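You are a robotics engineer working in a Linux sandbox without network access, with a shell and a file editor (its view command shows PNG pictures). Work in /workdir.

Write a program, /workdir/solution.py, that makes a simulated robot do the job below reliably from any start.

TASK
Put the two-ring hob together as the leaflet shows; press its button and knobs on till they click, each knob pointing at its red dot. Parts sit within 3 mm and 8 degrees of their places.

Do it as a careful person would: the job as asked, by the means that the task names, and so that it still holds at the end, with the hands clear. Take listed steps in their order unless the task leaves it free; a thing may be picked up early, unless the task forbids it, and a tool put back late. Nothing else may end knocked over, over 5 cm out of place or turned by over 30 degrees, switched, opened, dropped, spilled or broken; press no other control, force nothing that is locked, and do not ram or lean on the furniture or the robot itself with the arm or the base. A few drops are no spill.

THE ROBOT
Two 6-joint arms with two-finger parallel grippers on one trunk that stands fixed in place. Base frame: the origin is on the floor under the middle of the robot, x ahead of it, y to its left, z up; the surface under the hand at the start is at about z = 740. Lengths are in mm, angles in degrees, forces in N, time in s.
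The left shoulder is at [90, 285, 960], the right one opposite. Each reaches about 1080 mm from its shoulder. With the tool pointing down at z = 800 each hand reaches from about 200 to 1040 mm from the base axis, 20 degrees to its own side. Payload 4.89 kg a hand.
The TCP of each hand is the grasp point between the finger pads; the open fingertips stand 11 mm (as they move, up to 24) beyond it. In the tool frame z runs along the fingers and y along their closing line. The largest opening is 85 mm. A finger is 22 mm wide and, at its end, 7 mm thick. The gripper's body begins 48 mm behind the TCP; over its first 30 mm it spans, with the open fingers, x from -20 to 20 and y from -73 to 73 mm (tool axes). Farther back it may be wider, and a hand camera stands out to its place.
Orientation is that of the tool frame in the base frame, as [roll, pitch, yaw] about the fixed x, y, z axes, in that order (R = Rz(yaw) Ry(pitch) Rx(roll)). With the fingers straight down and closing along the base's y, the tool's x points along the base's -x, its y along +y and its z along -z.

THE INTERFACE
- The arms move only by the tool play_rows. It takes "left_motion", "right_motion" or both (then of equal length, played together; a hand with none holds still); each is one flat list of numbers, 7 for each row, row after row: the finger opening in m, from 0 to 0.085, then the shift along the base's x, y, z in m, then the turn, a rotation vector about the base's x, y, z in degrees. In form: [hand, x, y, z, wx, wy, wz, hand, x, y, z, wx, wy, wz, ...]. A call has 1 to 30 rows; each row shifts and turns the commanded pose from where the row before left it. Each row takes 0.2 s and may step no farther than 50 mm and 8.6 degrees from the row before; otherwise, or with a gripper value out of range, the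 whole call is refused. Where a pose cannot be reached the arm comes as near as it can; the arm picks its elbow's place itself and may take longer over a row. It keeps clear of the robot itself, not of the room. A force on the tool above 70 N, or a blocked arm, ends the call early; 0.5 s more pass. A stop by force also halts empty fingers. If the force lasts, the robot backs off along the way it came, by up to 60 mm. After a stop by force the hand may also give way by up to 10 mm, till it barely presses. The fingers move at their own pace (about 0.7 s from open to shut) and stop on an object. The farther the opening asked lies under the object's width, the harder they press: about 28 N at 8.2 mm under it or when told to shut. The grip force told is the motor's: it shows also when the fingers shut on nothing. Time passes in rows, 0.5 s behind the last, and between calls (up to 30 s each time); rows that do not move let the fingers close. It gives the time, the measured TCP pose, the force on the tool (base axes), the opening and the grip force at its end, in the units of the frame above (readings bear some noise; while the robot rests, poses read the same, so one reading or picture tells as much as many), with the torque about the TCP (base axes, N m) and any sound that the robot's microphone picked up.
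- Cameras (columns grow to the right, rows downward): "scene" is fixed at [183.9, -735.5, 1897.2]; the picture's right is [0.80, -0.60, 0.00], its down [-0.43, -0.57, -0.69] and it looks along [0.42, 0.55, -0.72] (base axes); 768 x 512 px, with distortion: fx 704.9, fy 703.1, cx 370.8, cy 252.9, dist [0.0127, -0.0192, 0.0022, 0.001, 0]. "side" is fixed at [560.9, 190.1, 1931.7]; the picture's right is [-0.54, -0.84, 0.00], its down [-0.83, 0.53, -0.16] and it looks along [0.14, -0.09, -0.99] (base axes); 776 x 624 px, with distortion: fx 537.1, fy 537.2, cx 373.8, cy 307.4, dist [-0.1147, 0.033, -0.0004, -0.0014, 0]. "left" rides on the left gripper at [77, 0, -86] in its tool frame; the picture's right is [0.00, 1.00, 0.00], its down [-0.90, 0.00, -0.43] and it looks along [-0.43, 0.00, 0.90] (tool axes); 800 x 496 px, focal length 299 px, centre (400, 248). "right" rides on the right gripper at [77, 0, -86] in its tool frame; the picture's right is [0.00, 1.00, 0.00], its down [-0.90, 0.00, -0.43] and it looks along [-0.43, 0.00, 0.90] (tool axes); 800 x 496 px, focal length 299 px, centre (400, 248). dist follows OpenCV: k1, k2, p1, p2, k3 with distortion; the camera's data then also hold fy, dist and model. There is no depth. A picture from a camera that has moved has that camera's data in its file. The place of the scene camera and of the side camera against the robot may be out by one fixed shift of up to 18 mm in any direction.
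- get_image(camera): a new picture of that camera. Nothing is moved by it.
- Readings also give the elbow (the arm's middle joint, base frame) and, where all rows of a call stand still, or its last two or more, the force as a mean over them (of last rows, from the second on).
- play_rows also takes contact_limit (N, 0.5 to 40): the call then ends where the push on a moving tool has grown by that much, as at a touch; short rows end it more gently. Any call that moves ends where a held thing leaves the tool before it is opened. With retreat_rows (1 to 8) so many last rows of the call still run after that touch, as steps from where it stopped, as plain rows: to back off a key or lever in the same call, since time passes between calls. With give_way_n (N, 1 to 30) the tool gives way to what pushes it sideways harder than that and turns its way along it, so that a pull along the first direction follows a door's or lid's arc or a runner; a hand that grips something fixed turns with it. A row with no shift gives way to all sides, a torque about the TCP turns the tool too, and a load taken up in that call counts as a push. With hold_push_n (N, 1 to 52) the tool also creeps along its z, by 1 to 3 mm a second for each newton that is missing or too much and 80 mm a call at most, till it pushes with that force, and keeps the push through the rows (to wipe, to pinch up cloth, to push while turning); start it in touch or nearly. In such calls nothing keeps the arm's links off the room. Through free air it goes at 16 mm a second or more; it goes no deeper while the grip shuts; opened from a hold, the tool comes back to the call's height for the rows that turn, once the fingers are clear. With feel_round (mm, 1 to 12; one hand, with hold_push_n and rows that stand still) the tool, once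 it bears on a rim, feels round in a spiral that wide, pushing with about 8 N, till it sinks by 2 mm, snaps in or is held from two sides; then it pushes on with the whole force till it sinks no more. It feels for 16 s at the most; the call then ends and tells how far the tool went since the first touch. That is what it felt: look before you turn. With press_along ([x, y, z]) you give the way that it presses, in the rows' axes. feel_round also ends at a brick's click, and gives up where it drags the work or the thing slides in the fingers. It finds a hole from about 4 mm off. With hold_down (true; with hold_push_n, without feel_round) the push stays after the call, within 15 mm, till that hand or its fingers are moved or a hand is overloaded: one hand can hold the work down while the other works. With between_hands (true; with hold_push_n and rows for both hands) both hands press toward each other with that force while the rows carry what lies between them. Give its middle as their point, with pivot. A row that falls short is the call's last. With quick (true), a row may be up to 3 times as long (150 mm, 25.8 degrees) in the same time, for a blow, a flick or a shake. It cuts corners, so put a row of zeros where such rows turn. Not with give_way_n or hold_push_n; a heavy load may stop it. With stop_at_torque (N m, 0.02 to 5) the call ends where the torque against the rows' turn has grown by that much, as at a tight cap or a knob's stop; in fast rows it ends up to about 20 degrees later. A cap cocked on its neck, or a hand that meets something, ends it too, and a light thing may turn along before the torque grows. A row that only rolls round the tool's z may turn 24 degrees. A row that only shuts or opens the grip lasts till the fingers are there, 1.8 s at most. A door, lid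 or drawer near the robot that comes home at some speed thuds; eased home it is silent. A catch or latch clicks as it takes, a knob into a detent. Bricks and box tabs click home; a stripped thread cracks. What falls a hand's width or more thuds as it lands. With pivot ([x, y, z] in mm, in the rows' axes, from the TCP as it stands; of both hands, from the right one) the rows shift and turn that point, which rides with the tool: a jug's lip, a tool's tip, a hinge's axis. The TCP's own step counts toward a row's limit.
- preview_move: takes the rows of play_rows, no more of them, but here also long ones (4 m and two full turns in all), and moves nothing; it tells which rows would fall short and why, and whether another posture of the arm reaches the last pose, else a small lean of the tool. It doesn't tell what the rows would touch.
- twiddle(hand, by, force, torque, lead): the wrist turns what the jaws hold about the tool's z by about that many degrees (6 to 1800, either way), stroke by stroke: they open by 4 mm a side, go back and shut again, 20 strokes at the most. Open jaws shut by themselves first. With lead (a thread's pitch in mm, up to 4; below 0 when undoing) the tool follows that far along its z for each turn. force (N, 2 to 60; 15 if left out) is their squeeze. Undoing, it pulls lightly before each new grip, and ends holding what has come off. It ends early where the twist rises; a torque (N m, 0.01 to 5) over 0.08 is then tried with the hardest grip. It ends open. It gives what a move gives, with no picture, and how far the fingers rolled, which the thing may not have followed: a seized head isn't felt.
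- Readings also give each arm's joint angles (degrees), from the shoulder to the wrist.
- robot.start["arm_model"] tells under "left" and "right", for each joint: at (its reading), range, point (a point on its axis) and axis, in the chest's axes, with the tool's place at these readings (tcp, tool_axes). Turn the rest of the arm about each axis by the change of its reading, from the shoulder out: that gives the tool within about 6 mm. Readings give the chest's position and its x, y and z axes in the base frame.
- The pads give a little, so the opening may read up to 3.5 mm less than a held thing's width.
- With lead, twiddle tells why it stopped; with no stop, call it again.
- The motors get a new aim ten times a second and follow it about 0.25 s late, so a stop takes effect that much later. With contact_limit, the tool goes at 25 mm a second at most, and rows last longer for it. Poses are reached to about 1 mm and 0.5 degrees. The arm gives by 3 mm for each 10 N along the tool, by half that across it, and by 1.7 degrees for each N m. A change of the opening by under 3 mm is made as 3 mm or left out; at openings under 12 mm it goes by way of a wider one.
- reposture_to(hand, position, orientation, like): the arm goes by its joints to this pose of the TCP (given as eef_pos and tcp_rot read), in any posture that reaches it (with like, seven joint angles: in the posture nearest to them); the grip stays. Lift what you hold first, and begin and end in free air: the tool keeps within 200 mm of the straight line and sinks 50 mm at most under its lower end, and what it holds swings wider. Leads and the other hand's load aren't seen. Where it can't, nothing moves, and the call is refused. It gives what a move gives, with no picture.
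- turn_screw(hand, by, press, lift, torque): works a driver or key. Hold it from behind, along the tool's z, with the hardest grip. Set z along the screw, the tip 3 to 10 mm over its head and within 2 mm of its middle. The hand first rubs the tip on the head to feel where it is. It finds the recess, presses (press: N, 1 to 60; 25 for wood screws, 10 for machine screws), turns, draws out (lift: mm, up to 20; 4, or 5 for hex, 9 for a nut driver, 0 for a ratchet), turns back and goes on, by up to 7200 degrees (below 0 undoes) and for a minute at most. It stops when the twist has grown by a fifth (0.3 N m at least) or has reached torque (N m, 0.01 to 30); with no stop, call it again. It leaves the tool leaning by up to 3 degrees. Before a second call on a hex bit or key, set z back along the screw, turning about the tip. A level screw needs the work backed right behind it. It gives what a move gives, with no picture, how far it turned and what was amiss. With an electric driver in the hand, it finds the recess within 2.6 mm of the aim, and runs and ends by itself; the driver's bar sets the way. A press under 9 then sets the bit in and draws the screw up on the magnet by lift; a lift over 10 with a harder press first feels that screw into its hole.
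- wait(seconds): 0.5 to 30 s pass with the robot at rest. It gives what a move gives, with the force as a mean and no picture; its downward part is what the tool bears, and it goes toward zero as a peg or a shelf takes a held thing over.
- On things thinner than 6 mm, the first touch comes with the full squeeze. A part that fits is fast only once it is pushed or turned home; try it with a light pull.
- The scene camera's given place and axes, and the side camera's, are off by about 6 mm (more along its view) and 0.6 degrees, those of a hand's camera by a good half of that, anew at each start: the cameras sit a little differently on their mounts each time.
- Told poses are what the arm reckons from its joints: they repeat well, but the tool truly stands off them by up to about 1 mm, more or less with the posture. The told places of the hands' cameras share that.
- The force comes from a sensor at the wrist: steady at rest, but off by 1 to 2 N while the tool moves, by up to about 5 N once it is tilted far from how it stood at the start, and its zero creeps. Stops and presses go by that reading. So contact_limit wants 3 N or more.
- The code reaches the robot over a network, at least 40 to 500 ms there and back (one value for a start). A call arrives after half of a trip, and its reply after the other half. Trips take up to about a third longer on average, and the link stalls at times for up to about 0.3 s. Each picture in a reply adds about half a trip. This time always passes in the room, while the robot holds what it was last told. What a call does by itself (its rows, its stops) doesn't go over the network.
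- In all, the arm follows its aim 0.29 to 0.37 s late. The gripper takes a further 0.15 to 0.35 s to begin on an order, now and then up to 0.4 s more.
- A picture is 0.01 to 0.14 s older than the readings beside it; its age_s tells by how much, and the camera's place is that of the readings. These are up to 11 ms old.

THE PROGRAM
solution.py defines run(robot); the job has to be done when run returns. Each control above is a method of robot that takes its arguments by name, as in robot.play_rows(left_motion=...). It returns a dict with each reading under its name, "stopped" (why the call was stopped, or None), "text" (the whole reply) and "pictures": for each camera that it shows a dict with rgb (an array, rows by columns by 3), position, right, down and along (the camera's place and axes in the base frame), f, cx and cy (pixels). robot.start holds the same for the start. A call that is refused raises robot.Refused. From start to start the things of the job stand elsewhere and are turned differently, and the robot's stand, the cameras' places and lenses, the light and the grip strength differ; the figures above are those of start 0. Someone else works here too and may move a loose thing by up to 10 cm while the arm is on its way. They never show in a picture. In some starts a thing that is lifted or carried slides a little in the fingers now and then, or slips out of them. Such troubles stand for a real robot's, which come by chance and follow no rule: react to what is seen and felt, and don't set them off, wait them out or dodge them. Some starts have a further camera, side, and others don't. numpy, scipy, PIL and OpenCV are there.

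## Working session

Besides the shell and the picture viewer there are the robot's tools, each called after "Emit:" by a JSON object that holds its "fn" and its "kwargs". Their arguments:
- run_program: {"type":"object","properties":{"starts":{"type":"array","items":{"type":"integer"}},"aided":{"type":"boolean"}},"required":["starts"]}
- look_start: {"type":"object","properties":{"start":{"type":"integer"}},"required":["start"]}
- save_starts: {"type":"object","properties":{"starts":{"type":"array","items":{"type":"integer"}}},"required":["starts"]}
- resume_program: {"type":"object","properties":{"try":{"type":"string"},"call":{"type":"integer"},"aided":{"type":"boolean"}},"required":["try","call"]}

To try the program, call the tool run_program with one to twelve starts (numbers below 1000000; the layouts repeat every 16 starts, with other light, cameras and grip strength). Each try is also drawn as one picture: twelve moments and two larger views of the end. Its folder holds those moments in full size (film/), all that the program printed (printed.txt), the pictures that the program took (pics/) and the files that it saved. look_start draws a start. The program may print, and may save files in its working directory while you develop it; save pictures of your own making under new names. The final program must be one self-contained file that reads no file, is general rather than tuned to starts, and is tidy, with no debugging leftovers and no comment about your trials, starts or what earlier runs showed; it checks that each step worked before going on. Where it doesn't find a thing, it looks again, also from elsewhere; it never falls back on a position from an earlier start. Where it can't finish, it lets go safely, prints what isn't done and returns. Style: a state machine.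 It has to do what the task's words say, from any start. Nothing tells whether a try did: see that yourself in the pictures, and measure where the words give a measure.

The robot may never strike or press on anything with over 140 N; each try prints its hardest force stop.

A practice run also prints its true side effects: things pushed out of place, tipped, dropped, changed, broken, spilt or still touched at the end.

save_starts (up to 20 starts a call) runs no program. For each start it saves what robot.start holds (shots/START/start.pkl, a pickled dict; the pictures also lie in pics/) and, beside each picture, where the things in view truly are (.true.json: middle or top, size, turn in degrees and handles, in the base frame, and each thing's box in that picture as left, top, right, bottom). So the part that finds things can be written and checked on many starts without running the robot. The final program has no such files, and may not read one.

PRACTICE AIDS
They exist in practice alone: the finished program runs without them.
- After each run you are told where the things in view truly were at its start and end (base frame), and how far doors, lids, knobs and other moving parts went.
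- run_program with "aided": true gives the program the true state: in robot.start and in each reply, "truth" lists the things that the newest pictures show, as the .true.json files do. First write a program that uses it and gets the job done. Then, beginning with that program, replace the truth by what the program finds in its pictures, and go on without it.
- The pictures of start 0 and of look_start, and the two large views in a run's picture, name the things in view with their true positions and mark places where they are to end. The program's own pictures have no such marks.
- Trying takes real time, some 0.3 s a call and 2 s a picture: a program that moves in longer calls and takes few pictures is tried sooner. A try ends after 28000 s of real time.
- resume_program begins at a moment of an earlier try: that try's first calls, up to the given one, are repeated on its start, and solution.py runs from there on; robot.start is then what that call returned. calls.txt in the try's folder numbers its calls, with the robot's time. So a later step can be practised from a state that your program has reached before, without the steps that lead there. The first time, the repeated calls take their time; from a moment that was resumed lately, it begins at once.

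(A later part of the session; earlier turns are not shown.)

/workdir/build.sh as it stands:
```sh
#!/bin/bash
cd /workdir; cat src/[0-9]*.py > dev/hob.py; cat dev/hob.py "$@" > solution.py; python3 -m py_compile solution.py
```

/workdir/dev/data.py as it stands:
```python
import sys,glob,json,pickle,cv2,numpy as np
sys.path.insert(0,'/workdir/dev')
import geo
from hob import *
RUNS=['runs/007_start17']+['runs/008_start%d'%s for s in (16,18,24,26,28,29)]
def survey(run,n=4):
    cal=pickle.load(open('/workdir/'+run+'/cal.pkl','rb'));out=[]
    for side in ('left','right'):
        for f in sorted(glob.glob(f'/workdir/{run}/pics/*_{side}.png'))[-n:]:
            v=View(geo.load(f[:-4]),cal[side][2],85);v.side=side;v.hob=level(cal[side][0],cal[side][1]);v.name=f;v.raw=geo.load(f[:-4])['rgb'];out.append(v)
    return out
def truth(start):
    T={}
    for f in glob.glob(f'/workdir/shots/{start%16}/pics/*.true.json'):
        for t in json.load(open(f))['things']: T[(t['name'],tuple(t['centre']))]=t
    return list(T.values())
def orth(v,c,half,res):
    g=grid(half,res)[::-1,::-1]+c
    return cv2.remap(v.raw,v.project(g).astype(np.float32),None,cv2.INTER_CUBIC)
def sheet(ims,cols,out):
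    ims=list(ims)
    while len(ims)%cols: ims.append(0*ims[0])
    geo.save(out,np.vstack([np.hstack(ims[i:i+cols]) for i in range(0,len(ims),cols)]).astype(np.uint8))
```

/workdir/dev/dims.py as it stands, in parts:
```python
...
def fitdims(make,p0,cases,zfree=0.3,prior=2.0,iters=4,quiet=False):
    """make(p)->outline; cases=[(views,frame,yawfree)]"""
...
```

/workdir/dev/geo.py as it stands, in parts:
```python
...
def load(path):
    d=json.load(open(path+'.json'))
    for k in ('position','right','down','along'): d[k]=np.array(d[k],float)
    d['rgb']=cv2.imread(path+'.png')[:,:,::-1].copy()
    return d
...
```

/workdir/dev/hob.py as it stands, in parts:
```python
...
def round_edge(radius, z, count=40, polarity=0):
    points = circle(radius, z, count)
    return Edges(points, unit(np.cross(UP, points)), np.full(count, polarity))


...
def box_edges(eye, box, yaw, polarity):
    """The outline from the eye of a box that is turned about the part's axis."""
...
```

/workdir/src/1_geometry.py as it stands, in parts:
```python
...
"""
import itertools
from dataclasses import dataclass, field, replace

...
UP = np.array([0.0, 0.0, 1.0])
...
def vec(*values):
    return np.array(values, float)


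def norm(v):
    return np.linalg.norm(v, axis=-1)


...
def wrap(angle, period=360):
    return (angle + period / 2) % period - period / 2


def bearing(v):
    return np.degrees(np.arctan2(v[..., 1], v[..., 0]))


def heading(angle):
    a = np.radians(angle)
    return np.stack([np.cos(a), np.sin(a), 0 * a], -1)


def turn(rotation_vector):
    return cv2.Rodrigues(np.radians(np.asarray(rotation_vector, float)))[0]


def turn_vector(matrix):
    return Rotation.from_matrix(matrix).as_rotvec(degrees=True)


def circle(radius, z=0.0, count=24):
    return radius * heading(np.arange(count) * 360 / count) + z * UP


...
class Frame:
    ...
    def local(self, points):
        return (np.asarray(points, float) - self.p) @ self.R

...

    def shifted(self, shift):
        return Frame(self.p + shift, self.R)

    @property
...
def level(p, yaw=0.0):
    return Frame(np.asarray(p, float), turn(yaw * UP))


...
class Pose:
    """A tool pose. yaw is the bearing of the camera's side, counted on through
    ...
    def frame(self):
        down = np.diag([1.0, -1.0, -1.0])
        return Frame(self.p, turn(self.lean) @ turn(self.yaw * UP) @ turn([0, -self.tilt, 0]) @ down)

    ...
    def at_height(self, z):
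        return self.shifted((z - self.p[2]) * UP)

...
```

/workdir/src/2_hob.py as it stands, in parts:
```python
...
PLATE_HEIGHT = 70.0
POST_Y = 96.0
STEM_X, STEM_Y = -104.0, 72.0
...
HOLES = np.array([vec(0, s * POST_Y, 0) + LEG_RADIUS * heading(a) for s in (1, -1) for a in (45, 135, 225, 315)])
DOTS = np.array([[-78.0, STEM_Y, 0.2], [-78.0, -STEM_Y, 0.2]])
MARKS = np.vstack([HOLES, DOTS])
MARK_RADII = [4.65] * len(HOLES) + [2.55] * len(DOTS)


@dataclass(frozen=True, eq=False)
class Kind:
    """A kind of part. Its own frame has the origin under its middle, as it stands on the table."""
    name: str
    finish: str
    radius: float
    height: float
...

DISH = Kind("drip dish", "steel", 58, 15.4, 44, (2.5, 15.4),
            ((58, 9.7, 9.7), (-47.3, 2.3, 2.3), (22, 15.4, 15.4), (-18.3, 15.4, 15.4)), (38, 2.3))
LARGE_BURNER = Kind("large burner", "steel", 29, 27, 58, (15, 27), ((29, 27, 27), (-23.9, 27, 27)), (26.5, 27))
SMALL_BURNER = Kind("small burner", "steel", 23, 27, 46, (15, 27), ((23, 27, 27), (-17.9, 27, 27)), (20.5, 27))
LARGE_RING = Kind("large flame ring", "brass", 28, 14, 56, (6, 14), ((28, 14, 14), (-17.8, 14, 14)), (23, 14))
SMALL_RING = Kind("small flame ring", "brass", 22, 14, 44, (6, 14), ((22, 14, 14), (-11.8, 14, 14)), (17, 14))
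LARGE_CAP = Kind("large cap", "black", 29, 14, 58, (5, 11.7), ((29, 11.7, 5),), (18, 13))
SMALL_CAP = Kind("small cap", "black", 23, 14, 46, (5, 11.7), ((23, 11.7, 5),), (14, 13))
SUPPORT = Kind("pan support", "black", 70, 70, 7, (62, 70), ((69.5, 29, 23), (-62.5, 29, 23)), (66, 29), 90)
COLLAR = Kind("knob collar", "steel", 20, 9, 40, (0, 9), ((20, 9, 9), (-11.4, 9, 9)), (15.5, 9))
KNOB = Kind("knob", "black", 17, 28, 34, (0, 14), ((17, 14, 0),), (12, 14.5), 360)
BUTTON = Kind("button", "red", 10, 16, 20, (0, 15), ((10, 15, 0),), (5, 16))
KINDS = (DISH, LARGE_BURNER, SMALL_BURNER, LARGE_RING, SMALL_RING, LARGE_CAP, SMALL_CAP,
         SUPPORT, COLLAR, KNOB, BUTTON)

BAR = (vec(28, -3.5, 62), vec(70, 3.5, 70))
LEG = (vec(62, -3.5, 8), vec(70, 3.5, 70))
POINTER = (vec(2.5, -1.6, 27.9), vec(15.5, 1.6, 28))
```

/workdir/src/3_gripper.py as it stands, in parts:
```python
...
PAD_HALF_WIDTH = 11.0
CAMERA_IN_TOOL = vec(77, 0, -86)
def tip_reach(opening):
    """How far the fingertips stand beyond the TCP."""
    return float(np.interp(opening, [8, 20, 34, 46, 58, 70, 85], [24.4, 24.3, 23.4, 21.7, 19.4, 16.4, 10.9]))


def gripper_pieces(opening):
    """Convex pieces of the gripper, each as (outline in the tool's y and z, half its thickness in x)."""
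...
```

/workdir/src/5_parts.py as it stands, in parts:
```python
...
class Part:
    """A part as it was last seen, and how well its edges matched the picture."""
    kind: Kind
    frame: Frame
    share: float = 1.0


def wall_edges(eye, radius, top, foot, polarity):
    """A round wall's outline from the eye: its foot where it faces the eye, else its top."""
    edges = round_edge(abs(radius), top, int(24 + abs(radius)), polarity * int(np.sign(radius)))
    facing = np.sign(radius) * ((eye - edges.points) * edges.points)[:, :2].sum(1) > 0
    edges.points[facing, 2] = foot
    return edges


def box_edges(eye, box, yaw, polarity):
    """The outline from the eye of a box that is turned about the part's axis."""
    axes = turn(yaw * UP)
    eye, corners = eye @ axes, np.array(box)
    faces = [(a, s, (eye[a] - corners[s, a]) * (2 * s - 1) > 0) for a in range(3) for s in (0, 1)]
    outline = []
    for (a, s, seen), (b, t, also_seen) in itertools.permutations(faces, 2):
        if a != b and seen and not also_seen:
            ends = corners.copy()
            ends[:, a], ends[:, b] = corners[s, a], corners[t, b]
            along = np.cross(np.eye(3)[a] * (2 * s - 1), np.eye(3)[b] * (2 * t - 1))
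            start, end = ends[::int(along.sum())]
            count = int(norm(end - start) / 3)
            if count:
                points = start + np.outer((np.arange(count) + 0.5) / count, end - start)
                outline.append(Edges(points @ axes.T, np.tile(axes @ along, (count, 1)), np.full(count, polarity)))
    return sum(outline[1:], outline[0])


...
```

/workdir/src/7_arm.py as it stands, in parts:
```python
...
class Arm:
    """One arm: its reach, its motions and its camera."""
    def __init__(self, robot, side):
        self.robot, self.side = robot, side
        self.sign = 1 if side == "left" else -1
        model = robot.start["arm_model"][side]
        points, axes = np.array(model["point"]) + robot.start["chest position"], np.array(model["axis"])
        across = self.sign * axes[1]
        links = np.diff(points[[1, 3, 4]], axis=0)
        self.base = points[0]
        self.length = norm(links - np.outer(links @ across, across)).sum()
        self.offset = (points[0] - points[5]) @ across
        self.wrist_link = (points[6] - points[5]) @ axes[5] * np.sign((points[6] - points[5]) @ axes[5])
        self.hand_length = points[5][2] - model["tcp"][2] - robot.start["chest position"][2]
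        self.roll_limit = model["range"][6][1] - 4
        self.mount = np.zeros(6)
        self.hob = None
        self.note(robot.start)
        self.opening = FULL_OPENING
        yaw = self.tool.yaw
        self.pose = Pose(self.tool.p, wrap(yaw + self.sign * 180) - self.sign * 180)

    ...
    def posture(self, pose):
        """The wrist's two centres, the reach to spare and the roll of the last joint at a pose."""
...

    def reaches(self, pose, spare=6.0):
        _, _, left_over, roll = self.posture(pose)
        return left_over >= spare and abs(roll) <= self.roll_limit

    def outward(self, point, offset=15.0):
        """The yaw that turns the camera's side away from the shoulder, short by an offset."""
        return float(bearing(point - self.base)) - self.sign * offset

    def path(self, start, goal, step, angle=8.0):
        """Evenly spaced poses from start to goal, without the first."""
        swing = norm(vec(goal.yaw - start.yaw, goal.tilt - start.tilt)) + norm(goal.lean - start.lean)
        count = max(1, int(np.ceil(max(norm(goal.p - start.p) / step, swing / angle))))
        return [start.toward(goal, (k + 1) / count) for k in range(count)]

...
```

```bash
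cd /workdir && python3 - <<'E'
import re
s=open('src/2_hob.py').read()
i=s.index('DISH = Kind(')
s=s[:i]+'''DISH = Kind("drip dish", "steel", 58, 15.4, 44, (2.5, 15.4),
            ((58, 9.7, 9.7), (-47.4, 2, 2), (22, 15.3, 15.3), (-18.2, 15.5, 15.5)), (38, 2))
LARGE_BURNER = Kind("large burner", "steel", 29, 26.6, 58, (13, 26), ((28.6, 26.6, 26.6), (-24, 26.6, 26.6)), (26.3, 26.6))
SMALL_BURNER = Kind("small burner", "steel", 23, 26.6, 46, (13, 26), ((22.6, 26.6, 26.6), (-18, 26.6, 26.6)), (20.3, 26.6))
LARGE_RING = Kind("large flame ring", "brass", 28, 14, 56, (6, 14), ((27.5, 14, 14), (-17.7, 14, 14)), (23, 14))
SMALL_RING = Kind("small flame ring", "brass", 22, 14, 44, (6, 14), ((21.5, 14, 14), (-11.7, 14, 14)), (17, 14))
LARGE_CAP = Kind("large cap", "black", 29, 14, 58, (4.5, 11.5), ((29, 11.5, 4.8),), (18, 13))
SMALL_CAP = Kind("small cap", "black", 23, 14, 46, (4.5, 11.5), ((23, 11.5, 4.8),), (14, 13))
SUPPORT = Kind("pan support", "black", 70, 70, 7, (54, 70), ((68.7, 32, 23), (-61.8, 32, 23)), (65, 32), 90)
COLLAR = Kind("knob collar", "steel", 20, 9, 40, (0, 9), ((19.8, 9, 9), (-11.3, 9, 9)), (15.5, 9))
KNOB = Kind("knob", "black", 17, 28, 34, (2, 14), ((17, 14, 0.6),), (12, 14.5), 360)
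BUTTON = Kind("button", "red", 10, 16, 20, (2, 15), ((9.55, 14.2, 0),), (5, 16))
KINDS = (DISH, LARGE_BURNER, SMALL_BURNER, LARGE_RING, SMALL_RING, LARGE_CAP, SMALL_CAP,
         SUPPORT, COLLAR, KNOB, BUTTON)

BAR = (vec(30.3, -3.6, 61), vec(70, 3.6, 70))
LEG = (vec(62, -3.6, 9), vec(70, 3.6, 70))
BAR_GRIP = 44.0
POINTER = (vec(2.5, -1.55, 27.9), vec(15.7, 1.55, 28))


@dataclass(frozen=True, eq=False)
class Slot:
    """Where a part belongs, in the hob's frame."""
    name: str
    kind: Kind
    seat: Frame
    entry: float    # how far above its seat the part begins to fit
    hover: float    # how far above its seat it is lined up
    on: "Slot" = None
    clicks: bool = False


def leaflet_order():
    sides = (("left", 1), ("right", -1))
    dishes = [Slot(f"{side} drip dish", DISH, level((0, s * POST_Y, 0)), 18.5, 32) for side, s in sides]

    def stack(kinds, below, z, entry, loosely=True):
        return [Slot(kind.name, kind, level((0, s * POST_Y, z)), entry, entry + 16, under if loosely else None)
                for kind, under, (_, s) in zip(kinds, below, sides)]

    burners = stack((LARGE_BURNER, SMALL_BURNER), dishes, 6.5, 12, False)
    rings = stack((LARGE_RING, SMALL_RING), burners, 27, 6)
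    caps = stack((LARGE_CAP, SMALL_CAP), rings, 36, 5)
    supports = [Slot(f"{side} pan support", SUPPORT, level((0, s * POST_Y, -9), 45), 9, 34) for side, s in sides]
    collars = [Slot(f"{side} knob collar", COLLAR, level((STEM_X, s * STEM_Y, 0)), 7, 34) for side, s in sides]
    knobs = [Slot(f"{side} knob", KNOB, level((STEM_X, s * STEM_Y, 9)), 13, 27, clicks=True) for side, s in sides]
    button = Slot("igniter button", BUTTON, level((STEM_X, 0, 2)), 10, 24, clicks=True)
    return dishes + burners + rings + caps + supports + collars + knobs + [button]


SLOTS = leaflet_order()


'''
s=s.replace('''MARK_RADII = [4.65] * len(HOLES) + [2.55] * len(DOTS)
''','''MARK_RADII = [4.65] * len(HOLES) + [2.55] * len(DOTS)
BODY = (vec(-130, -190, -PLATE_HEIGHT), vec(84, 190, 0))
GAS_INLET = (vec(84, -150, -50), vec(106, -110, -20))
STAND_BOARD = (vec(112, -224.5, -20), vec(400, 224.5, -10))
STAND_LEGS = (vec(120, -216, -PLATE_HEIGHT), vec(400, 216, -20))
LEAFLET_FOOT, LEAFLET_HALF_WIDTH, LEAFLET_TOP, LEAFLET_LEAN = vec(124, 0, -5), 210.0, 262.0, 28.0
OTHER_WORK = ((vec(85, 535, -PLATE_HEIGHT), vec(500, 999, LEAFLET_TOP)),
              (vec(-300, 660, -PLATE_HEIGHT), vec(500, 999, 150)))
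''')
open('src/2_hob.py','w').write(s)

s=open('src/1_geometry.py').read()
s=s.replace("import itertools\n","import functools\nimport itertools\n")
s=s.replace('''@dataclass
class Frame:''','''def corners(box):
    return np.array(list(itertools.product(*zip(*box))), float)


def box_gap(points, low, high):
    """The distance of points from a box, below zero inside it."""
    beyond = np.maximum(low - points, points - high)
    return norm(np.maximum(beyond, 0)) + np.minimum(beyond.max(-1), 0)


def ring_gap(points, outer, high, inner=-999, low=0):
    """The distance of points from an upright ring or cylinder."""
    return box_gap(np.stack([norm(points[..., :2]), points[..., 2]], -1), vec(inner, low), vec(outer, high))


@dataclass
class Frame:''',1)
s=s.replace('''    def shifted(self, shift):
        return replace(self, p=self.p + shift)
''','''    @staticmethod
    def of(frame, near_yaw):
        yaw = near_yaw + wrap(bearing(frame.R[:, 1]) + 90 - near_yaw)
        pose = Pose(frame.p, yaw, np.degrees(np.arctan2(frame.R[2, 0], -frame.R[2, 2])))
        return replace(pose, lean=turn_vector(frame.R @ pose.frame.R.T))

    def shifted(self, shift):
        return replace(self, p=self.p + shift)
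''')
open('src/1_geometry.py','w').write(s)

s=open('src/3_gripper.py').read()
s+='''@functools.lru_cache(None)
def hand_points(opening):
    """Points all over the gripper, its camera and the wrist's end, in the tool's frame."""
    points = [CAMERA_IN_TOOL + corners(((-14, -16, -30), (24, 16, 6)))]
    points += [circle(45, z, 12) for z in range(-240, -130, 25)]
    for outline, half in gripper_pieces(opening):
        for a, b in zip(outline, outline[1:] + outline[:1]):
            edge = np.linspace(a, b, int(norm(np.subtract(a, b)) / (4 + half / 4)) + 1, endpoint=False)
            points += [np.c_[np.full(len(edge), x), edge] for x in np.linspace(-half, half, int(half / 6) + 2)]
    return np.vstack(points)


def grasp_pose(kind, frame, yaw, tilt, lowest):
    """The tool's pose with its pads on a part and their tips down to the part's height lowest."""
    contact = -PAD_HALF_WIDTH * np.clip(tilt / 55, -0.55, 0.55) * (kind is not SUPPORT)
    axes = Pose(np.zeros(3), yaw, tilt).frame
    reach = tip_reach(kind.width)
    p = -axes(vec(contact, 0, reach)) - BAR_GRIP * heading(yaw) * (kind is SUPPORT)
    p[2] = lowest - axes([(x, 0, reach) for x in (-PAD_HALF_WIDTH, PAD_HALF_WIDTH)])[:, 2].min()
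    return Pose(frame.p + turn(frame.lean) @ p, yaw, tilt, frame.lean)


def open_for(kind):
    return max(kind.width + 10, 22)


'''
open('src/3_gripper.py','w').write(s)

s=open('src/5_parts.py').read()
s=s.replace('''    share: float = 1.0

''','''    share: float = 1.0

    def gap(self, points):
        q = self.frame.local(points)
        if self.kind is SUPPORT:
            level_part = np.sort(abs(q[..., :2]))[..., ::-1]
            folded = np.concatenate([level_part, q[..., 2:]], -1)
            return np.min([box_gap(folded, *BAR), box_gap(folded, LEG[0] * (1, 1, 0), LEG[1]),
                           ring_gap(q, 69, 32, 62, 23)], 0)
        if self.kind is DISH:
            return np.min([ring_gap(q, 58, 2), ring_gap(q, 58, 10, 49), ring_gap(q, 22, 15.4)], 0)
        return ring_gap(q, self.kind.radius, self.kind.height)

    def points(self):
        """Points around the part."""
        kind = self.kind
        if kind is SUPPORT:
            legs = [level(np.zeros(3), yaw)([(66, 0, 0), (70, 0, 10), (70, 0, 50), (70, 0, 70), (31, 0, 61)])
                    for yaw in (0, 90, 180, 270)]
            return self.frame(np.vstack(legs + [circle(r, 23, 36) for r in (62, 69)]))
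        return self.frame(np.vstack([circle(kind.radius, 0), circle(kind.radius / 2, 0, 8),
                                     circle(kind.radius, kind.rims[0][1])]))

''',1)
s=s.replace("eye, corners = eye @ axes, np.array(box)","eye, bounds = eye @ axes, np.array(box)").replace("corners[s, a]","bounds[s, a]").replace("corners[t, b]","bounds[t, b]").replace("ends = corners.copy()","ends = bounds.copy()")
open('src/5_parts.py','w').write(s)

s=open('src/7_arm.py').read()
s=s.replace("self.wrist_link = (points[6] - points[5]) @ axes[5] * np.sign((points[6] - points[5]) @ axes[5])","self.wrist_link = abs((points[6] - points[5]) @ axes[5])")
open('src/7_arm.py','w').write(s)
E
cat > src/6_bench.py <<'E'
# ---------------------------------------------------------------- what stands on the table

class Bench:
    """The hob, its leaflet's stand, the loose parts and the fitted ones."""

    def __init__(self, hob):
        self.hob = hob
        self.loose = []
        self.fitted = {}    # slot -> the part's frame on the hob

    @property
    def table(self):
        return self.hob.p[2] - PLATE_HEIGHT

    def parts(self):
        return self.loose + [Part(slot.kind, self.hob @ frame) for slot, frame in self.fitted.items()]

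    def gap(self, points, without=None, floor=True):
        """How far points are from the nearest thing; with floor, from the table and the hob's plate too."""
        q = self.hob.local(points)
        slope = (LEAFLET_FOOT - q) @ turn([0, LEAFLET_LEAN, 0])[:, 0]
        leaflet = np.max([slope, abs(q[..., 1]) - LEAFLET_HALF_WIDTH, q[..., 2] - LEAFLET_TOP, -10 - q[..., 2]], 0)
        low, high = q.reshape(-1, 3).min(0), q.reshape(-1, 3).max(0)
        gaps = [leaflet] + [box_gap(q, *box) for box in (GAS_INLET, STAND_BOARD, STAND_LEGS) + OTHER_WORK
                            if np.all(box[0] < high + 30) and np.all(box[1] > low - 30)]
        body = box_gap(q, *BODY)
        gaps += [body, q[..., 2] + PLATE_HEIGHT] if floor else [np.where(box_gap(q[..., :2], BODY[0][:2], BODY[1][:2]) < 0, 99, body)]
        if low[2] < 50:
            half = np.stack([q[..., 0], abs(q[..., 1]), q[..., 2]], -1)
            gaps += [ring_gap(half - (x, y, 0), radius, height) for x, y, radius, height in
                     ((0, POST_Y, 17, 18.5), (STEM_X, STEM_Y, 10.5, 7), (STEM_X, STEM_Y, 3, 22), (STEM_X, 0, 3.5, 12))]
        gaps += [part.gap(points) for part in self.parts() if part is not without
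                 and box_gap(self.hob.local(part.frame.p), low, high) < part.kind.radius + part.kind.height + 20]
        return np.min(gaps, 0)


E
cat > src/8_plan.py <<'E'
# ---------------------------------------------------------------- planning

TILTS = (0, 10, 20, -10, 28, -20, 35, -30)
STANDOFF = 50.0
WRIST_RADIUS = 65.0


@dataclass
class Reach:
    """A tool pose at a part or at its place, the way out of it, and what speaks against it."""
    pose: Pose
    out: np.ndarray
    cost: float

    @property
    def hover(self):
        return self.pose.shifted(self.out)


@dataclass
class Plan:
    """How an arm takes a part to a slot or, without one, to a free spot on the table."""
    arm: Arm
    part: Part
    pick: Reach
    place: Reach
    goal: Frame
    slot: Slot
    cost: float


def clearance(bench, arm, poses, opening, load=(), without=None, floor=True):
    """The least distance of the hand and its load (points in the tool's frame) from other things."""
    shape = np.vstack([hand_points(round(opening)), np.reshape(load, (-1, 3))])
    wrists = np.array([arm.posture(pose)[:2] for pose in poses])
    return min(bench.gap(np.array([pose.frame(shape) for pose in poses]), without, floor).min(),
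               bench.gap(wrists, without).min() - WRIST_RADIUS)


def crowding(gap):
    return np.inf if gap < 1.5 else 24 / min(gap, 12) - 2


def in_sight(bench, part, pose):
    """The share of a part's rim that nothing hides from the camera at this pose."""
    rim = part.frame(circle(*part.kind.rims[0][:2], 12))
    rays = rim + np.linspace(0.03, 0.9, 20)[:, None, None] * (pose.frame(CAMERA_IN_TOOL) - rim)
    return np.mean(bench.gap(rays, part).min(0) > 0)


def picking(bench, arm, part, yaw, tilt, lowest):
    """The best way to take a part with this yaw and tilt, or None."""
    pose = grasp_pose(part.kind, part.frame, yaw, tilt, lowest)
    if not arm.reaches(pose):
        return None
    opening = open_for(part.kind)
    gap = clearance(bench, arm, [pose], opening, (), part, False)
    if crowding(gap) == np.inf:
        return None
    options = []
    for slant in (0, 30, -30):
        out = STANDOFF * (UP + np.tan(np.radians(slant)) * heading(yaw))
        way = [pose.shifted(out * share) for share in (0.2, 0.4, 0.7, 1)]
        if arm.reaches(way[-1]):
            least = min(gap, clearance(bench, arm, way, opening, pose.frame.local(part.points()), part, False))
            hidden = 1 - in_sight(bench, part, way[-1])
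            options.append(Reach(pose, out, crowding(least) + abs(slant) / 30 + (8 * hidden if hidden < 0.4 else np.inf)))
            if options[-1].cost < 1:
                break
    return min((option for option in options if option.cost < np.inf), key=lambda option: option.cost, default=None)


def placing(bench, arm, part, frame, rise, yaw, tilt, lowest):
    """The way to put a part down on a frame with this yaw and tilt, or None."""
    pose = grasp_pose(part.kind, frame, yaw, tilt, lowest)
    if not (arm.reaches(pose, 10) and arm.reaches(pose.shifted(STANDOFF * UP))):
        return None
    opening = open_for(part.kind)
    cost = crowding(clearance(bench, arm, [pose, pose.shifted(rise * UP)], opening, (), part, False) + 1)
    return Reach(pose, rise * UP, cost) if cost < np.inf else None


def tilt_cost(kind, tilt):
    """Tilted pads have little hold on a low part, and a camera swung down sees badly."""
    ideal = 10 if kind is SUPPORT else 0
    return ((tilt - ideal) / (kind.band[1] - kind.band[0] + 3)) ** 2 + 0.15 * max(-tilt, 0)


def best_plan(bench, arm, part, seat, slot, shunned, ceiling=np.inf):
    """The arm's cheapest plan below the ceiling for taking a part to a seat, or None."""
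    kind, best = part.kind, None
    on_table = part.frame.p[2] < bench.table + 5 and part.frame.tilt < 5 and kind is not DISH and kind is not SUPPORT
    lowest = 1.5 + (max(kind.band[1] - 16, 0) if on_table and slot is None else kind.band[0])
    picks = np.arange(0, 360, 90) + part.frame.yaw if kind is SUPPORT else np.arange(0, 360, 10.0)
    if kind is KNOB:
        picks = picks[abs(wrap(picks - part.frame.yaw, 180)) < 55]
    for tilt in sorted(TILTS, key=lambda t: tilt_cost(kind, t)):
        base = tilt_cost(kind, tilt) * (1 if slot else 0.3)
        if base >= ceiling:
            break

        @functools.lru_cache(None)
        def place_at(yaw):
            return placing(bench, arm, part, seat, slot.hover if slot else 25, yaw, tilt, lowest)

        for yaw in arm.unwrapped(picks, part.frame.p):
            if any(other is arm and abs(wrap(yaw - y, 180)) < 25 and abs(tilt - t) < 15 for other, y, t in shunned):
                continue
            pick = picking(bench, arm, part, yaw, tilt, lowest)
            if pick is None or base + pick.cost >= ceiling:
                continue
            if slot and kind.period:
                places = yaw + seat.yaw - part.frame.yaw + np.arange(0, 360, kind.period)
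            else:
                places = np.arange(0, 360, 10.0)
            natural = yaw + wrap(bearing(seat.p - arm.base) - bearing(part.frame.p - arm.base))
            for to in sorted(arm.unwrapped(places, seat.p), key=lambda to: abs(to - natural)):
                cost = base + pick.cost + abs(to - natural) / 90 + abs(yaw - arm.outward(part.frame.p, 60)) / 200
                place = place_at(round(to, 1)) if cost < ceiling else None
                if place and cost + place.cost < ceiling:
                    ceiling = cost + place.cost
                    best = Plan(arm, part, pick, place, level(seat.p, part.frame.yaw + to - yaw), slot, ceiling)
    return best


def free_spots(bench, part, slot):
    """Level frames on the table with room for a part and the fingers, best first for going on to the slot."""
    radius = part.kind.radius
    spots = bench.hob([(x, y, -PLATE_HEIGHT) for x in range(-265 + radius, -40, 20) for y in range(-400, 401, 20)])
    room = np.min([bench.gap(spots + z * UP, part, False) for z in (5, 27)], 0) - radius
    room[box_gap(bench.hob.local(spots), *BODY) < radius] = 0
    merit = np.minimum(room, 45) - abs(bench.hob.local(spots)[:, 1] - 0.5 * slot.seat.p[1]) / 12
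    chosen = []
    for k in np.argsort(-merit):
        if room[k] > 15 and all(norm(spots[k] - other) > 60 for other in chosen + [part.frame.p]):
            chosen.append(spots[k])
    return [level(spot) for spot in chosen[:6]]


def plan_for(bench, arms, slot, shunned=()):
    """The best plan for filling a slot, directly or by way of the table; None if there is none."""
    detour, best = 6.0, None
    parts = sorted((part for part in bench.loose if part.kind is slot.kind),
                   key=lambda part: norm(part.frame.p - bench.hob(slot.seat.p)))
    for part, arm in itertools.product(parts, sorted(arms, key=lambda arm: -arm.sign * slot.seat.p[1])):
        best = best_plan(bench, arm, part, bench.hob @ slot.seat, slot, shunned, best.cost - 0.5 if best else np.inf) or best
    if best and best.cost < detour:
        return best
    for part in parts[:1]:
        for spot in free_spots(bench, part, slot):
            for arm in arms:
                ceiling = best.cost - (detour / 2 if best.slot else 0) if best else np.inf
                best = best_plan(bench, arm, part, spot, None, shunned, ceiling) or best
            if best and not best.slot:
                break
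    return best


def route(bench, arm, goal, load=(), without=None):
    """Waypoints from the arm's pose to the goal that keep clear of things; the lowest and shortest that do."""
    start = arm.pose
    opening = max(arm.opening, arm.width)
    needed = min(12, *(clearance(bench, arm, [pose], opening, load, without) - 1 for pose in (start, goal)))
    top = max(start.p[2], goal.p[2])
    for pull, rise in sorted(itertools.product((0, 60, 130, 220), (0, 15, 30, 50, 75, 105, 140, 200)), key=sum):
        ends = [pose.at_height(top + rise) for pose in (start, goal)]
        inner = [pose.shifted(-pull * heading(bearing(pose.p - arm.base))) for pose in ends]
        points = [ends[0]] + inner + [ends[1], goal]
        points = [b for a, b in zip([start] + points, points) if norm(b.p - a.p) + abs(b.yaw - a.yaw) + abs(b.tilt - a.tilt) > 0.5]
        poses = [pose for a, b in zip([start] + points, points) for pose in arm.path(a, b, 15, 10)]
        if all(arm.reaches(pose, 2, 1) for pose in poses) and all(
                clearance(bench, arm, poses[k:k + 6], opening, load, without) >= needed for k in range(0, len(poses), 6)):
            return points
    return None


E
python3 - <<'E'
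s=open('/workdir/src/7_arm.py').read()
s=s.replace('''    def reaches(self, pose, spare=6.0):
        _, _, left_over, roll = self.posture(pose)
        return left_over >= spare and abs(roll) <= self.roll_limit
''','''    def reaches(self, pose, spare=6.0, spare_roll=5.0):
        _, _, left_over, roll = self.posture(pose)
        return left_over >= spare and abs(roll) <= self.roll_limit - spare_roll

    def unwrapped(self, yaws, point):
        """These yaws as they count within the one turn that the wrist can make over a point."""
        middle = self.outward(point, 170)
        return middle + wrap(yaws - middle)
''').replace('model["range"][6][1] - 4','model["range"][6][1]')
open('/workdir/src/7_arm.py','w').write(s)
E
./build.sh && cd dev && cat > t4.py <<'E'
from data import *
import time,types
np.set_printoptions(precision=0,suppress=True,linewidth=200)
NAME={'large burner cap':'large cap','small burner cap':'small cap','gas knob':'knob','igniter button':'button'}
HOB={1:(921,5),12:(871,5),3:(871,5),15:(771,-45)}
def world(s):
    T=truth(s);h=[t['centre'][:2] for t in T if t['name']=='two-ring hob'];h=h[0] if h else HOB[s]
    b=Bench(level((h[0]+16.5,h[1],810)))
    for t in T:
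        for k in KINDS:
            if NAME.get(t['name'],t['name'])==k.name: b.loose.append(Part(k,level((*t['centre'][:2],740),{SUPPORT:t['yaw']+45,KNOB:t['yaw']+90}.get(k,0))))
    rb=types.SimpleNamespace(start=pickle.load(open(f'/workdir/shots/{s}/start.pkl','rb')))
    return b,[Arm(rb,'left'),Arm(rb,'right')]
def one(s):
    b,arms=world(s);t0=time.time();out=[]
    for slot in SLOTS:
        for n in range(3):
            p=plan_for(b,arms,slot)
            if p is None: out.append(slot.name+' NONE');break
            a=p.arm;a.opening=a.width=open_for(slot.kind)
            r1=route(b,a,p.pick.hover);a.pose=p.pick.hover;a.opening=0;a.width=slot.kind.width
            r2=route(b,a,p.place.hover,p.pick.pose.frame.local(p.part.points()),p.part);a.pose=p.place.pose.shifted(50*UP)
            if p.cost>3.5 or not p.slot or not r1 or not r2 or abs(p.pick.pose.tilt)>20: out.append('%s %s%s t%d c%.1f(%.1f,%.1f)%s%s'%(slot.name,a.side[0],'' if p.slot else ' STAGE',p.pick.pose.tilt,p.cost,p.pick.cost,p.place.cost,'' if r1 else ' NOROUTE1','' if r2 else ' NOROUTE2'))
            if p.slot: b.loose.remove(p.part);b.fitted[slot]=slot.seat;break
            p.part.frame=p.goal
    return '%d %.0fs '%(s,time.time()-t0)+' | '.join(out)
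if __name__=='__main__':
    from multiprocessing import Pool
    for r in Pool(4).imap(one,[int(a) for a in sys.argv[1:]] or range(16)): print(r,flush=True)
E
nproc; OMP_NUM_THREADS=1 python3 t4.py
```

```text
2
0 26s large burner r t35 c5.1(0.0,0.0) | large cap r STAGE t28 c2.5(0.0,0.0) | right knob r t10 c4.1(0.0,1.3)
1 24s large burner r t35 c5.0(0.0,0.0) | small burner l t28 c3.8(0.0,0.2) | large cap l t20 c5.0(0.0,0.8) NOROUTE1 | left knob l t10 c3.7(0.0,1.3) | right knob r t10 c3.7(0.0,1.3)
2 27s small burner l t28 c4.2(0.6,0.2) | large cap r t20 c4.9(0.0,0.8) | small cap l STAGE t0 c0.0(0.0,0.0) | right knob l t0 c3.0(0.0,1.8) NOROUTE1
3 22s large cap l t10 c1.7(0.0,0.7) NOROUTE1 NOROUTE2 | right pan support l t10 c5.0(0.0,0.0)
4 21s small burner l t28 c3.5(0.0,0.2) | large cap l t20 c5.0(0.0,0.8) NOROUTE1 NOROUTE2
5 22s large cap l t0 c1.1(0.0,1.0) NOROUTE1 | right knob r t10 c3.9(0.0,1.3)
6 28s right knob l STAGE t28 c1.4(0.0,0.0)
7 25s small burner r t10 c0.6(0.0,0.1) NOROUTE1 NOROUTE2 | right knob r t10 c4.1(0.0,1.3)
8 27s small burner l t28 c3.4(0.0,0.2) | small cap r t20 c5.0(0.0,0.8) NOROUTE1 NOROUTE2 | right pan support l t20 c5.0(0.0,0.0) | left knob l t10 c3.8(0.0,1.3) | right knob r t10 c3.9(0.0,1.3)
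9 21s small cap r t10 c1.8(0.0,0.8) NOROUTE1
10 23s large burner r t28 c4.2(1.1,0.0) | small burner l t35 c5.2(0.0,0.3) | right pan support r t10 c0.4(0.0,0.0) NOROUTE2 | left knob l t10 c3.9(0.0,1.3) | right knob r t10 c4.1(0.0,1.3)
11 21s large cap l t0 c1.0(0.0,1.0) NOROUTE1 NOROUTE2 | right knob r t10 c4.1(0.0,1.3)
12 24s small burner l t28 c4.4(1.0,0.2) | small flame ring r STAGE t28 c4.0(2.0,0.0) | large cap l t20 c4.9(0.0,0.8) NOROUTE1 NOROUTE2 | small cap l t20 c5.1(0.0,0.8)
13 22s small burner r t10 c0.6(0.0,0.1) NOROUTE1 NOROUTE2
14 20s left knob l t10 c3.7(0.0,1.3)
15 39s right knob collar r t0 c10.3(9.6,0.0) | left knob l t0 c3.9(0.0,1.8) | right knob r t10 c4.1(0.0,1.3)
```

```bash
cd /workdir && python3 - <<'E'
s=open('src/8_plan.py').read()
s=s.replace('''        inner = [pose.shifted(-pull * heading(bearing(pose.p - arm.base))) for pose in ends]
''','''        inner = [arm.drawn_in(pose, pull) for pose in ends]
''')
a=s.index('def plan_for');b=s.index('def route')
s=s[:a]+'''def plan_for(bench, arms, part, slot, shunned=()):
    """The best plan for taking a part to its slot, or first to a better spot on the table; None if there is none."""
    best = None
    for arm in sorted(arms, key=lambda arm: -arm.sign * slot.seat.p[1]):
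        best = best_plan(bench, arm, part, bench.hob @ slot.seat, slot, shunned, best.cost - 0.5 if best else np.inf) or best
    if best and best.cost < DETOUR_COST:
        return best
    for spot in free_spots(bench, part, slot):
        detour = None
        for arm in arms:
            detour = best_plan(bench, arm, part, spot, None, shunned, detour.cost if detour else np.inf) or detour
        if detour:
            return best if best and best.cost < detour.cost + DETOUR_COST / 2 else detour
    return best


'''+s[b:]
s=s.replace("WRIST_RADIUS = 65.0\n","WRIST_RADIUS = 65.0\nDETOUR_COST = 6.0\n")
open('src/8_plan.py','w').write(s)
s=open('src/7_arm.py').read()
s=s.replace('''    def path(self''','''    def drawn_in(self, pose, distance):
        """The pose moved toward the shoulder, with the wrist eased away from the ends of its turn."""
        ease = np.clip(self.outward(pose.p, 170) - pose.yaw, -distance / 5, distance / 5)
        return replace(pose, p=pose.p - distance * heading(bearing(pose.p - self.base)), yaw=pose.yaw + ease)

    def path(self''')
open('src/7_arm.py','w').write(s)
s=open('dev/t4.py').read()
s=s.replace("p=plan_for(b,arms,slot)","p=plan_for(b,arms,max((q for q in b.loose if q.kind is slot.kind),key=lambda q:q.frame.p[1]),slot)")
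s=s.replace("Pool(4)","Pool(2)")
open('dev/t4.py','w').write(s)
E
./build.sh && cd dev && OMP_NUM_THREADS=1 python3 t4.py
```

```text
0 11s large burner r t35 c5.1(0.0,0.0) | large cap r STAGE t28 c2.5(0.0,0.0) | right knob r t10 c4.1(0.0,1.3)
1 11s large burner r t35 c5.0(0.0,0.0) | small burner l t28 c3.8(0.0,0.2) | large cap l t20 c5.0(0.0,0.8) NOROUTE1 | left knob l t10 c3.7(0.0,1.3) | right knob r t10 c3.7(0.0,1.3)
2 12s small burner l t28 c4.2(0.6,0.2) | large cap r t20 c4.9(0.0,0.8) | small cap l STAGE t0 c0.0(0.0,0.0) | right knob l t0 c3.0(0.0,1.8) NOROUTE1
3 10s large cap l t10 c1.7(0.0,0.7) NOROUTE1 NOROUTE2
4 9s small burner l t28 c3.5(0.0,0.2) | large cap l t20 c5.0(0.0,0.8) NOROUTE1 NOROUTE2 | left knob l t0 c3.8(0.0,1.8)
5 9s large cap l t0 c1.1(0.0,1.0) NOROUTE1 | right knob r t10 c3.9(0.0,1.3)
6 12s left knob l STAGE t28 c1.3(0.0,0.0)
7 11s small burner r t10 c0.6(0.0,0.1) NOROUTE1 NOROUTE2 | right knob r t10 c4.1(0.0,1.3)
8 11s small burner l t28 c3.4(0.0,0.2) | small cap r t20 c5.0(0.0,0.8) NOROUTE1 NOROUTE2 | left knob l t10 c3.8(0.0,1.3) | right knob r t10 c3.9(0.0,1.3)
9 9s small cap r t10 c1.8(0.0,0.8) NOROUTE1
10 10s large burner r t28 c4.2(1.1,0.0) | small burner l t35 c5.2(0.0,0.3) | left knob l t10 c4.0(0.0,1.3) | right knob r t10 c3.7(0.0,1.3)
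11 9s large cap l t0 c1.0(0.0,1.0) NOROUTE1 NOROUTE2 | right knob r t10 c4.1(0.0,1.3)
12 11s small burner l t28 c4.4(1.0,0.2) | small flame ring r STAGE t28 c4.0(2.0,0.0) | large cap l t20 c4.9(0.0,0.8) NOROUTE1 NOROUTE2 | small cap l t20 c5.1(0.0,0.8)
13 9s small burner r t10 c0.6(0.0,0.1) NOROUTE1 NOROUTE2
14 9s right knob r t10 c3.5(0.0,1.3)
15 13s left knob collar l t0 c10.2(9.6,0.0) | left knob l t0 c3.9(0.0,1.8) | right knob r t10 c4.1(0.0,1.3)
```

```bash
cd /workdir/dev && cat > t5.py <<'E'
from t4 import *
b,arms=world(5)
for slot in SLOTS[:7]:
    p=plan_for(b,arms,max((q for q in b.loose if q.kind is slot.kind),key=lambda q:q.frame.p[1]),slot)
    a=p.arm
    if slot.kind is LARGE_CAP:
        print(a.pose,p.pick.hover,a.posture(a.pose)[2:],a.posture(p.pick.hover)[2:],a.hand_length,a.roll_limit,a.length)
        g=p.pick.hover.at_height(1000);s=a.pose.at_height(1000)
        for q in a.path(s,g,60,60): print(q.p,round(q.yaw),np.array(a.posture(q)[2:]),round(clearance(b,a,[q],68)))
        for z in (830,860,900,950,1000): print(z,a.posture(g.at_height(z))[2:])
    a.pose=p.place.pose.shifted(50*UP);b.loose.remove(p.part);b.fitted[slot]=slot.seat
E
python3 t5.py
```

```text
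Pose(p=array([788.,  51., 914.]), yaw=np.float64(-90.0), tilt=0, lean=array([0., 0., 0.])) Pose(p=array([ 573., -324.,  815.]), yaw=np.float64(-120.0), tilt=0, lean=array([0., 0., 0.])) (np.float64(84.82847870003366), np.float64(107.41458161208493)) (np.float64(17.443628385051056), np.float64(106.889563752899)) 241.89999999999998 175.0 816.9069035927798
[ 762.    4. 1000.] -94 [ 58. 107.] 173
[ 735.  -43. 1000.] -98 [ 56. 108.] 173
[ 708.  -90. 1000.] -101 [ 50. 108.] 173
[ 681. -136. 1000.] -105 [ 41. 108.] 173
[ 654. -183. 1000.] -109 [ 29. 108.] 173
[ 627. -230. 1000.] -112 [ 14. 107.] 173
[ 600. -277. 1000.] -116 [ -4. 107.] 181
[ 573. -324. 1000.] -120 [-25. 107.] 205
830 (np.float64(15.537495388380762), np.float64(106.889563752899))
860 (np.float64(10.804597178842869), np.float64(106.889563752899))
900 (np.float64(2.8154293677583837), np.float64(106.889563752899))
950 (np.float64(-9.788281107039666), np.float64(106.889563752899))
1000 (np.float64(-25.176778950629114), np.float64(106.889563752899))
```

```bash
cd /workdir && python3 - <<'E'
s=open('src/8_plan.py').read()
s=s.replace('''        ends = [pose.at_height(top + rise) for pose in (start, goal)]
        inner = [arm.drawn_in(pose, pull) for pose in ends]
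''','''        ends = [arm.raised(pose, top + rise) for pose in (start, goal)]
        inner = [arm.drawn_in(pose, pull).at_height(top + rise) for pose in ends]
''')
open('src/8_plan.py','w').write(s)
s=open('src/7_arm.py').read()
s=s.replace('''    def drawn_in(''','''    def raised(self, pose, z):
        """The pose lifted as far toward the height z as the arm reaches."""
        heights = np.linspace(z, pose.p[2], 12)
        return next((pose.at_height(h) for h in heights if self.reaches(pose.at_height(h), 3, 1)), pose)

    def drawn_in(''')
open('src/7_arm.py','w').write(s)
E
sed -i 's/15:(771,-45)/15:(821,-45)/' dev/t4.py; ./build.sh && cd dev && OMP_NUM_THREADS=1 python3 t4.py | sed 's/| [a-z]* knob . t[0-9]* c[34][^|]*//g'
```

```text
0 10s large burner r t35 c5.1(0.0,0.0) | large cap r STAGE t28 c2.5(0.0,0.0) 
1 10s large burner r t35 c5.0(0.0,0.0) | small burner l t28 c3.8(0.0,0.2) | large cap l t20 c5.0(0.0,0.8) 
2 11s small burner l t28 c4.2(0.6,0.2) | large cap r t20 c4.9(0.0,0.8) | small cap l STAGE t0 c0.0(0.0,0.0)
3 9s 
4 9s small burner l t28 c3.5(0.0,0.2) | large cap l t20 c5.0(0.0,0.8) 
5 9s right knob r t10 c3.9(0.0,1.3)
6 12s left knob l STAGE t28 c1.3(0.0,0.0)
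7 10s right knob r t10 c4.1(0.0,1.3)
8 11s small burner l t28 c3.4(0.0,0.2) | small cap r t20 c5.0(0.0,0.8) 
9 8s 
10 9s large burner r t28 c4.2(1.1,0.0) | small burner l t35 c5.2(0.0,0.3) 
11 8s right knob r t10 c4.1(0.0,1.3)
12 11s small burner l t28 c4.4(1.0,0.2) | small flame ring r STAGE t28 c4.0(2.0,0.0) | large cap l t20 c4.9(0.0,0.8) | small cap l t20 c5.1(0.0,0.8)
13 9s 
14 10s right knob r t10 c3.5(0.0,1.3)
15 10s left knob l t10 c3.5(0.0,1.3)
```

```bash
cd /workdir/dev && cat > t6.py <<'E'
from dims import *
cases=[]
for r in RUNS:
    V=survey(r,9)
    for v in V[:5]+V[9:14]: cases.append(([v],v.hob,0))
def make(p):
    def o(v,f):
        e=box_edges(f.local(v.camera.p),(vec(p[0],-p[2],p[4]),vec(p[1],p[3],p[5])),0,-1)[::3]
        for m,r in zip(MARKS,[p[6]]*8+[p[7]]*2):
            q=round_edge(r,0,16,1);q.points+=m;e=e+q
        return e
    return o
fitdims(make,[-130.1,84.2,190.1,190.1,-5,-0.3,4.65,2.55],cases,.5,iters=5)
E
python3 t6.py
```

```text
    [-1.3003e+02  8.3070e+01  1.8995e+02  1.8993e+02 -5.0000e+00 -2.0000e-02
  4.6300e+00  2.5800e+00] sd [0.11 0.04 0.02 0.02 0.8  0.02 0.   0.01] share [0.63 0.72] 70
```

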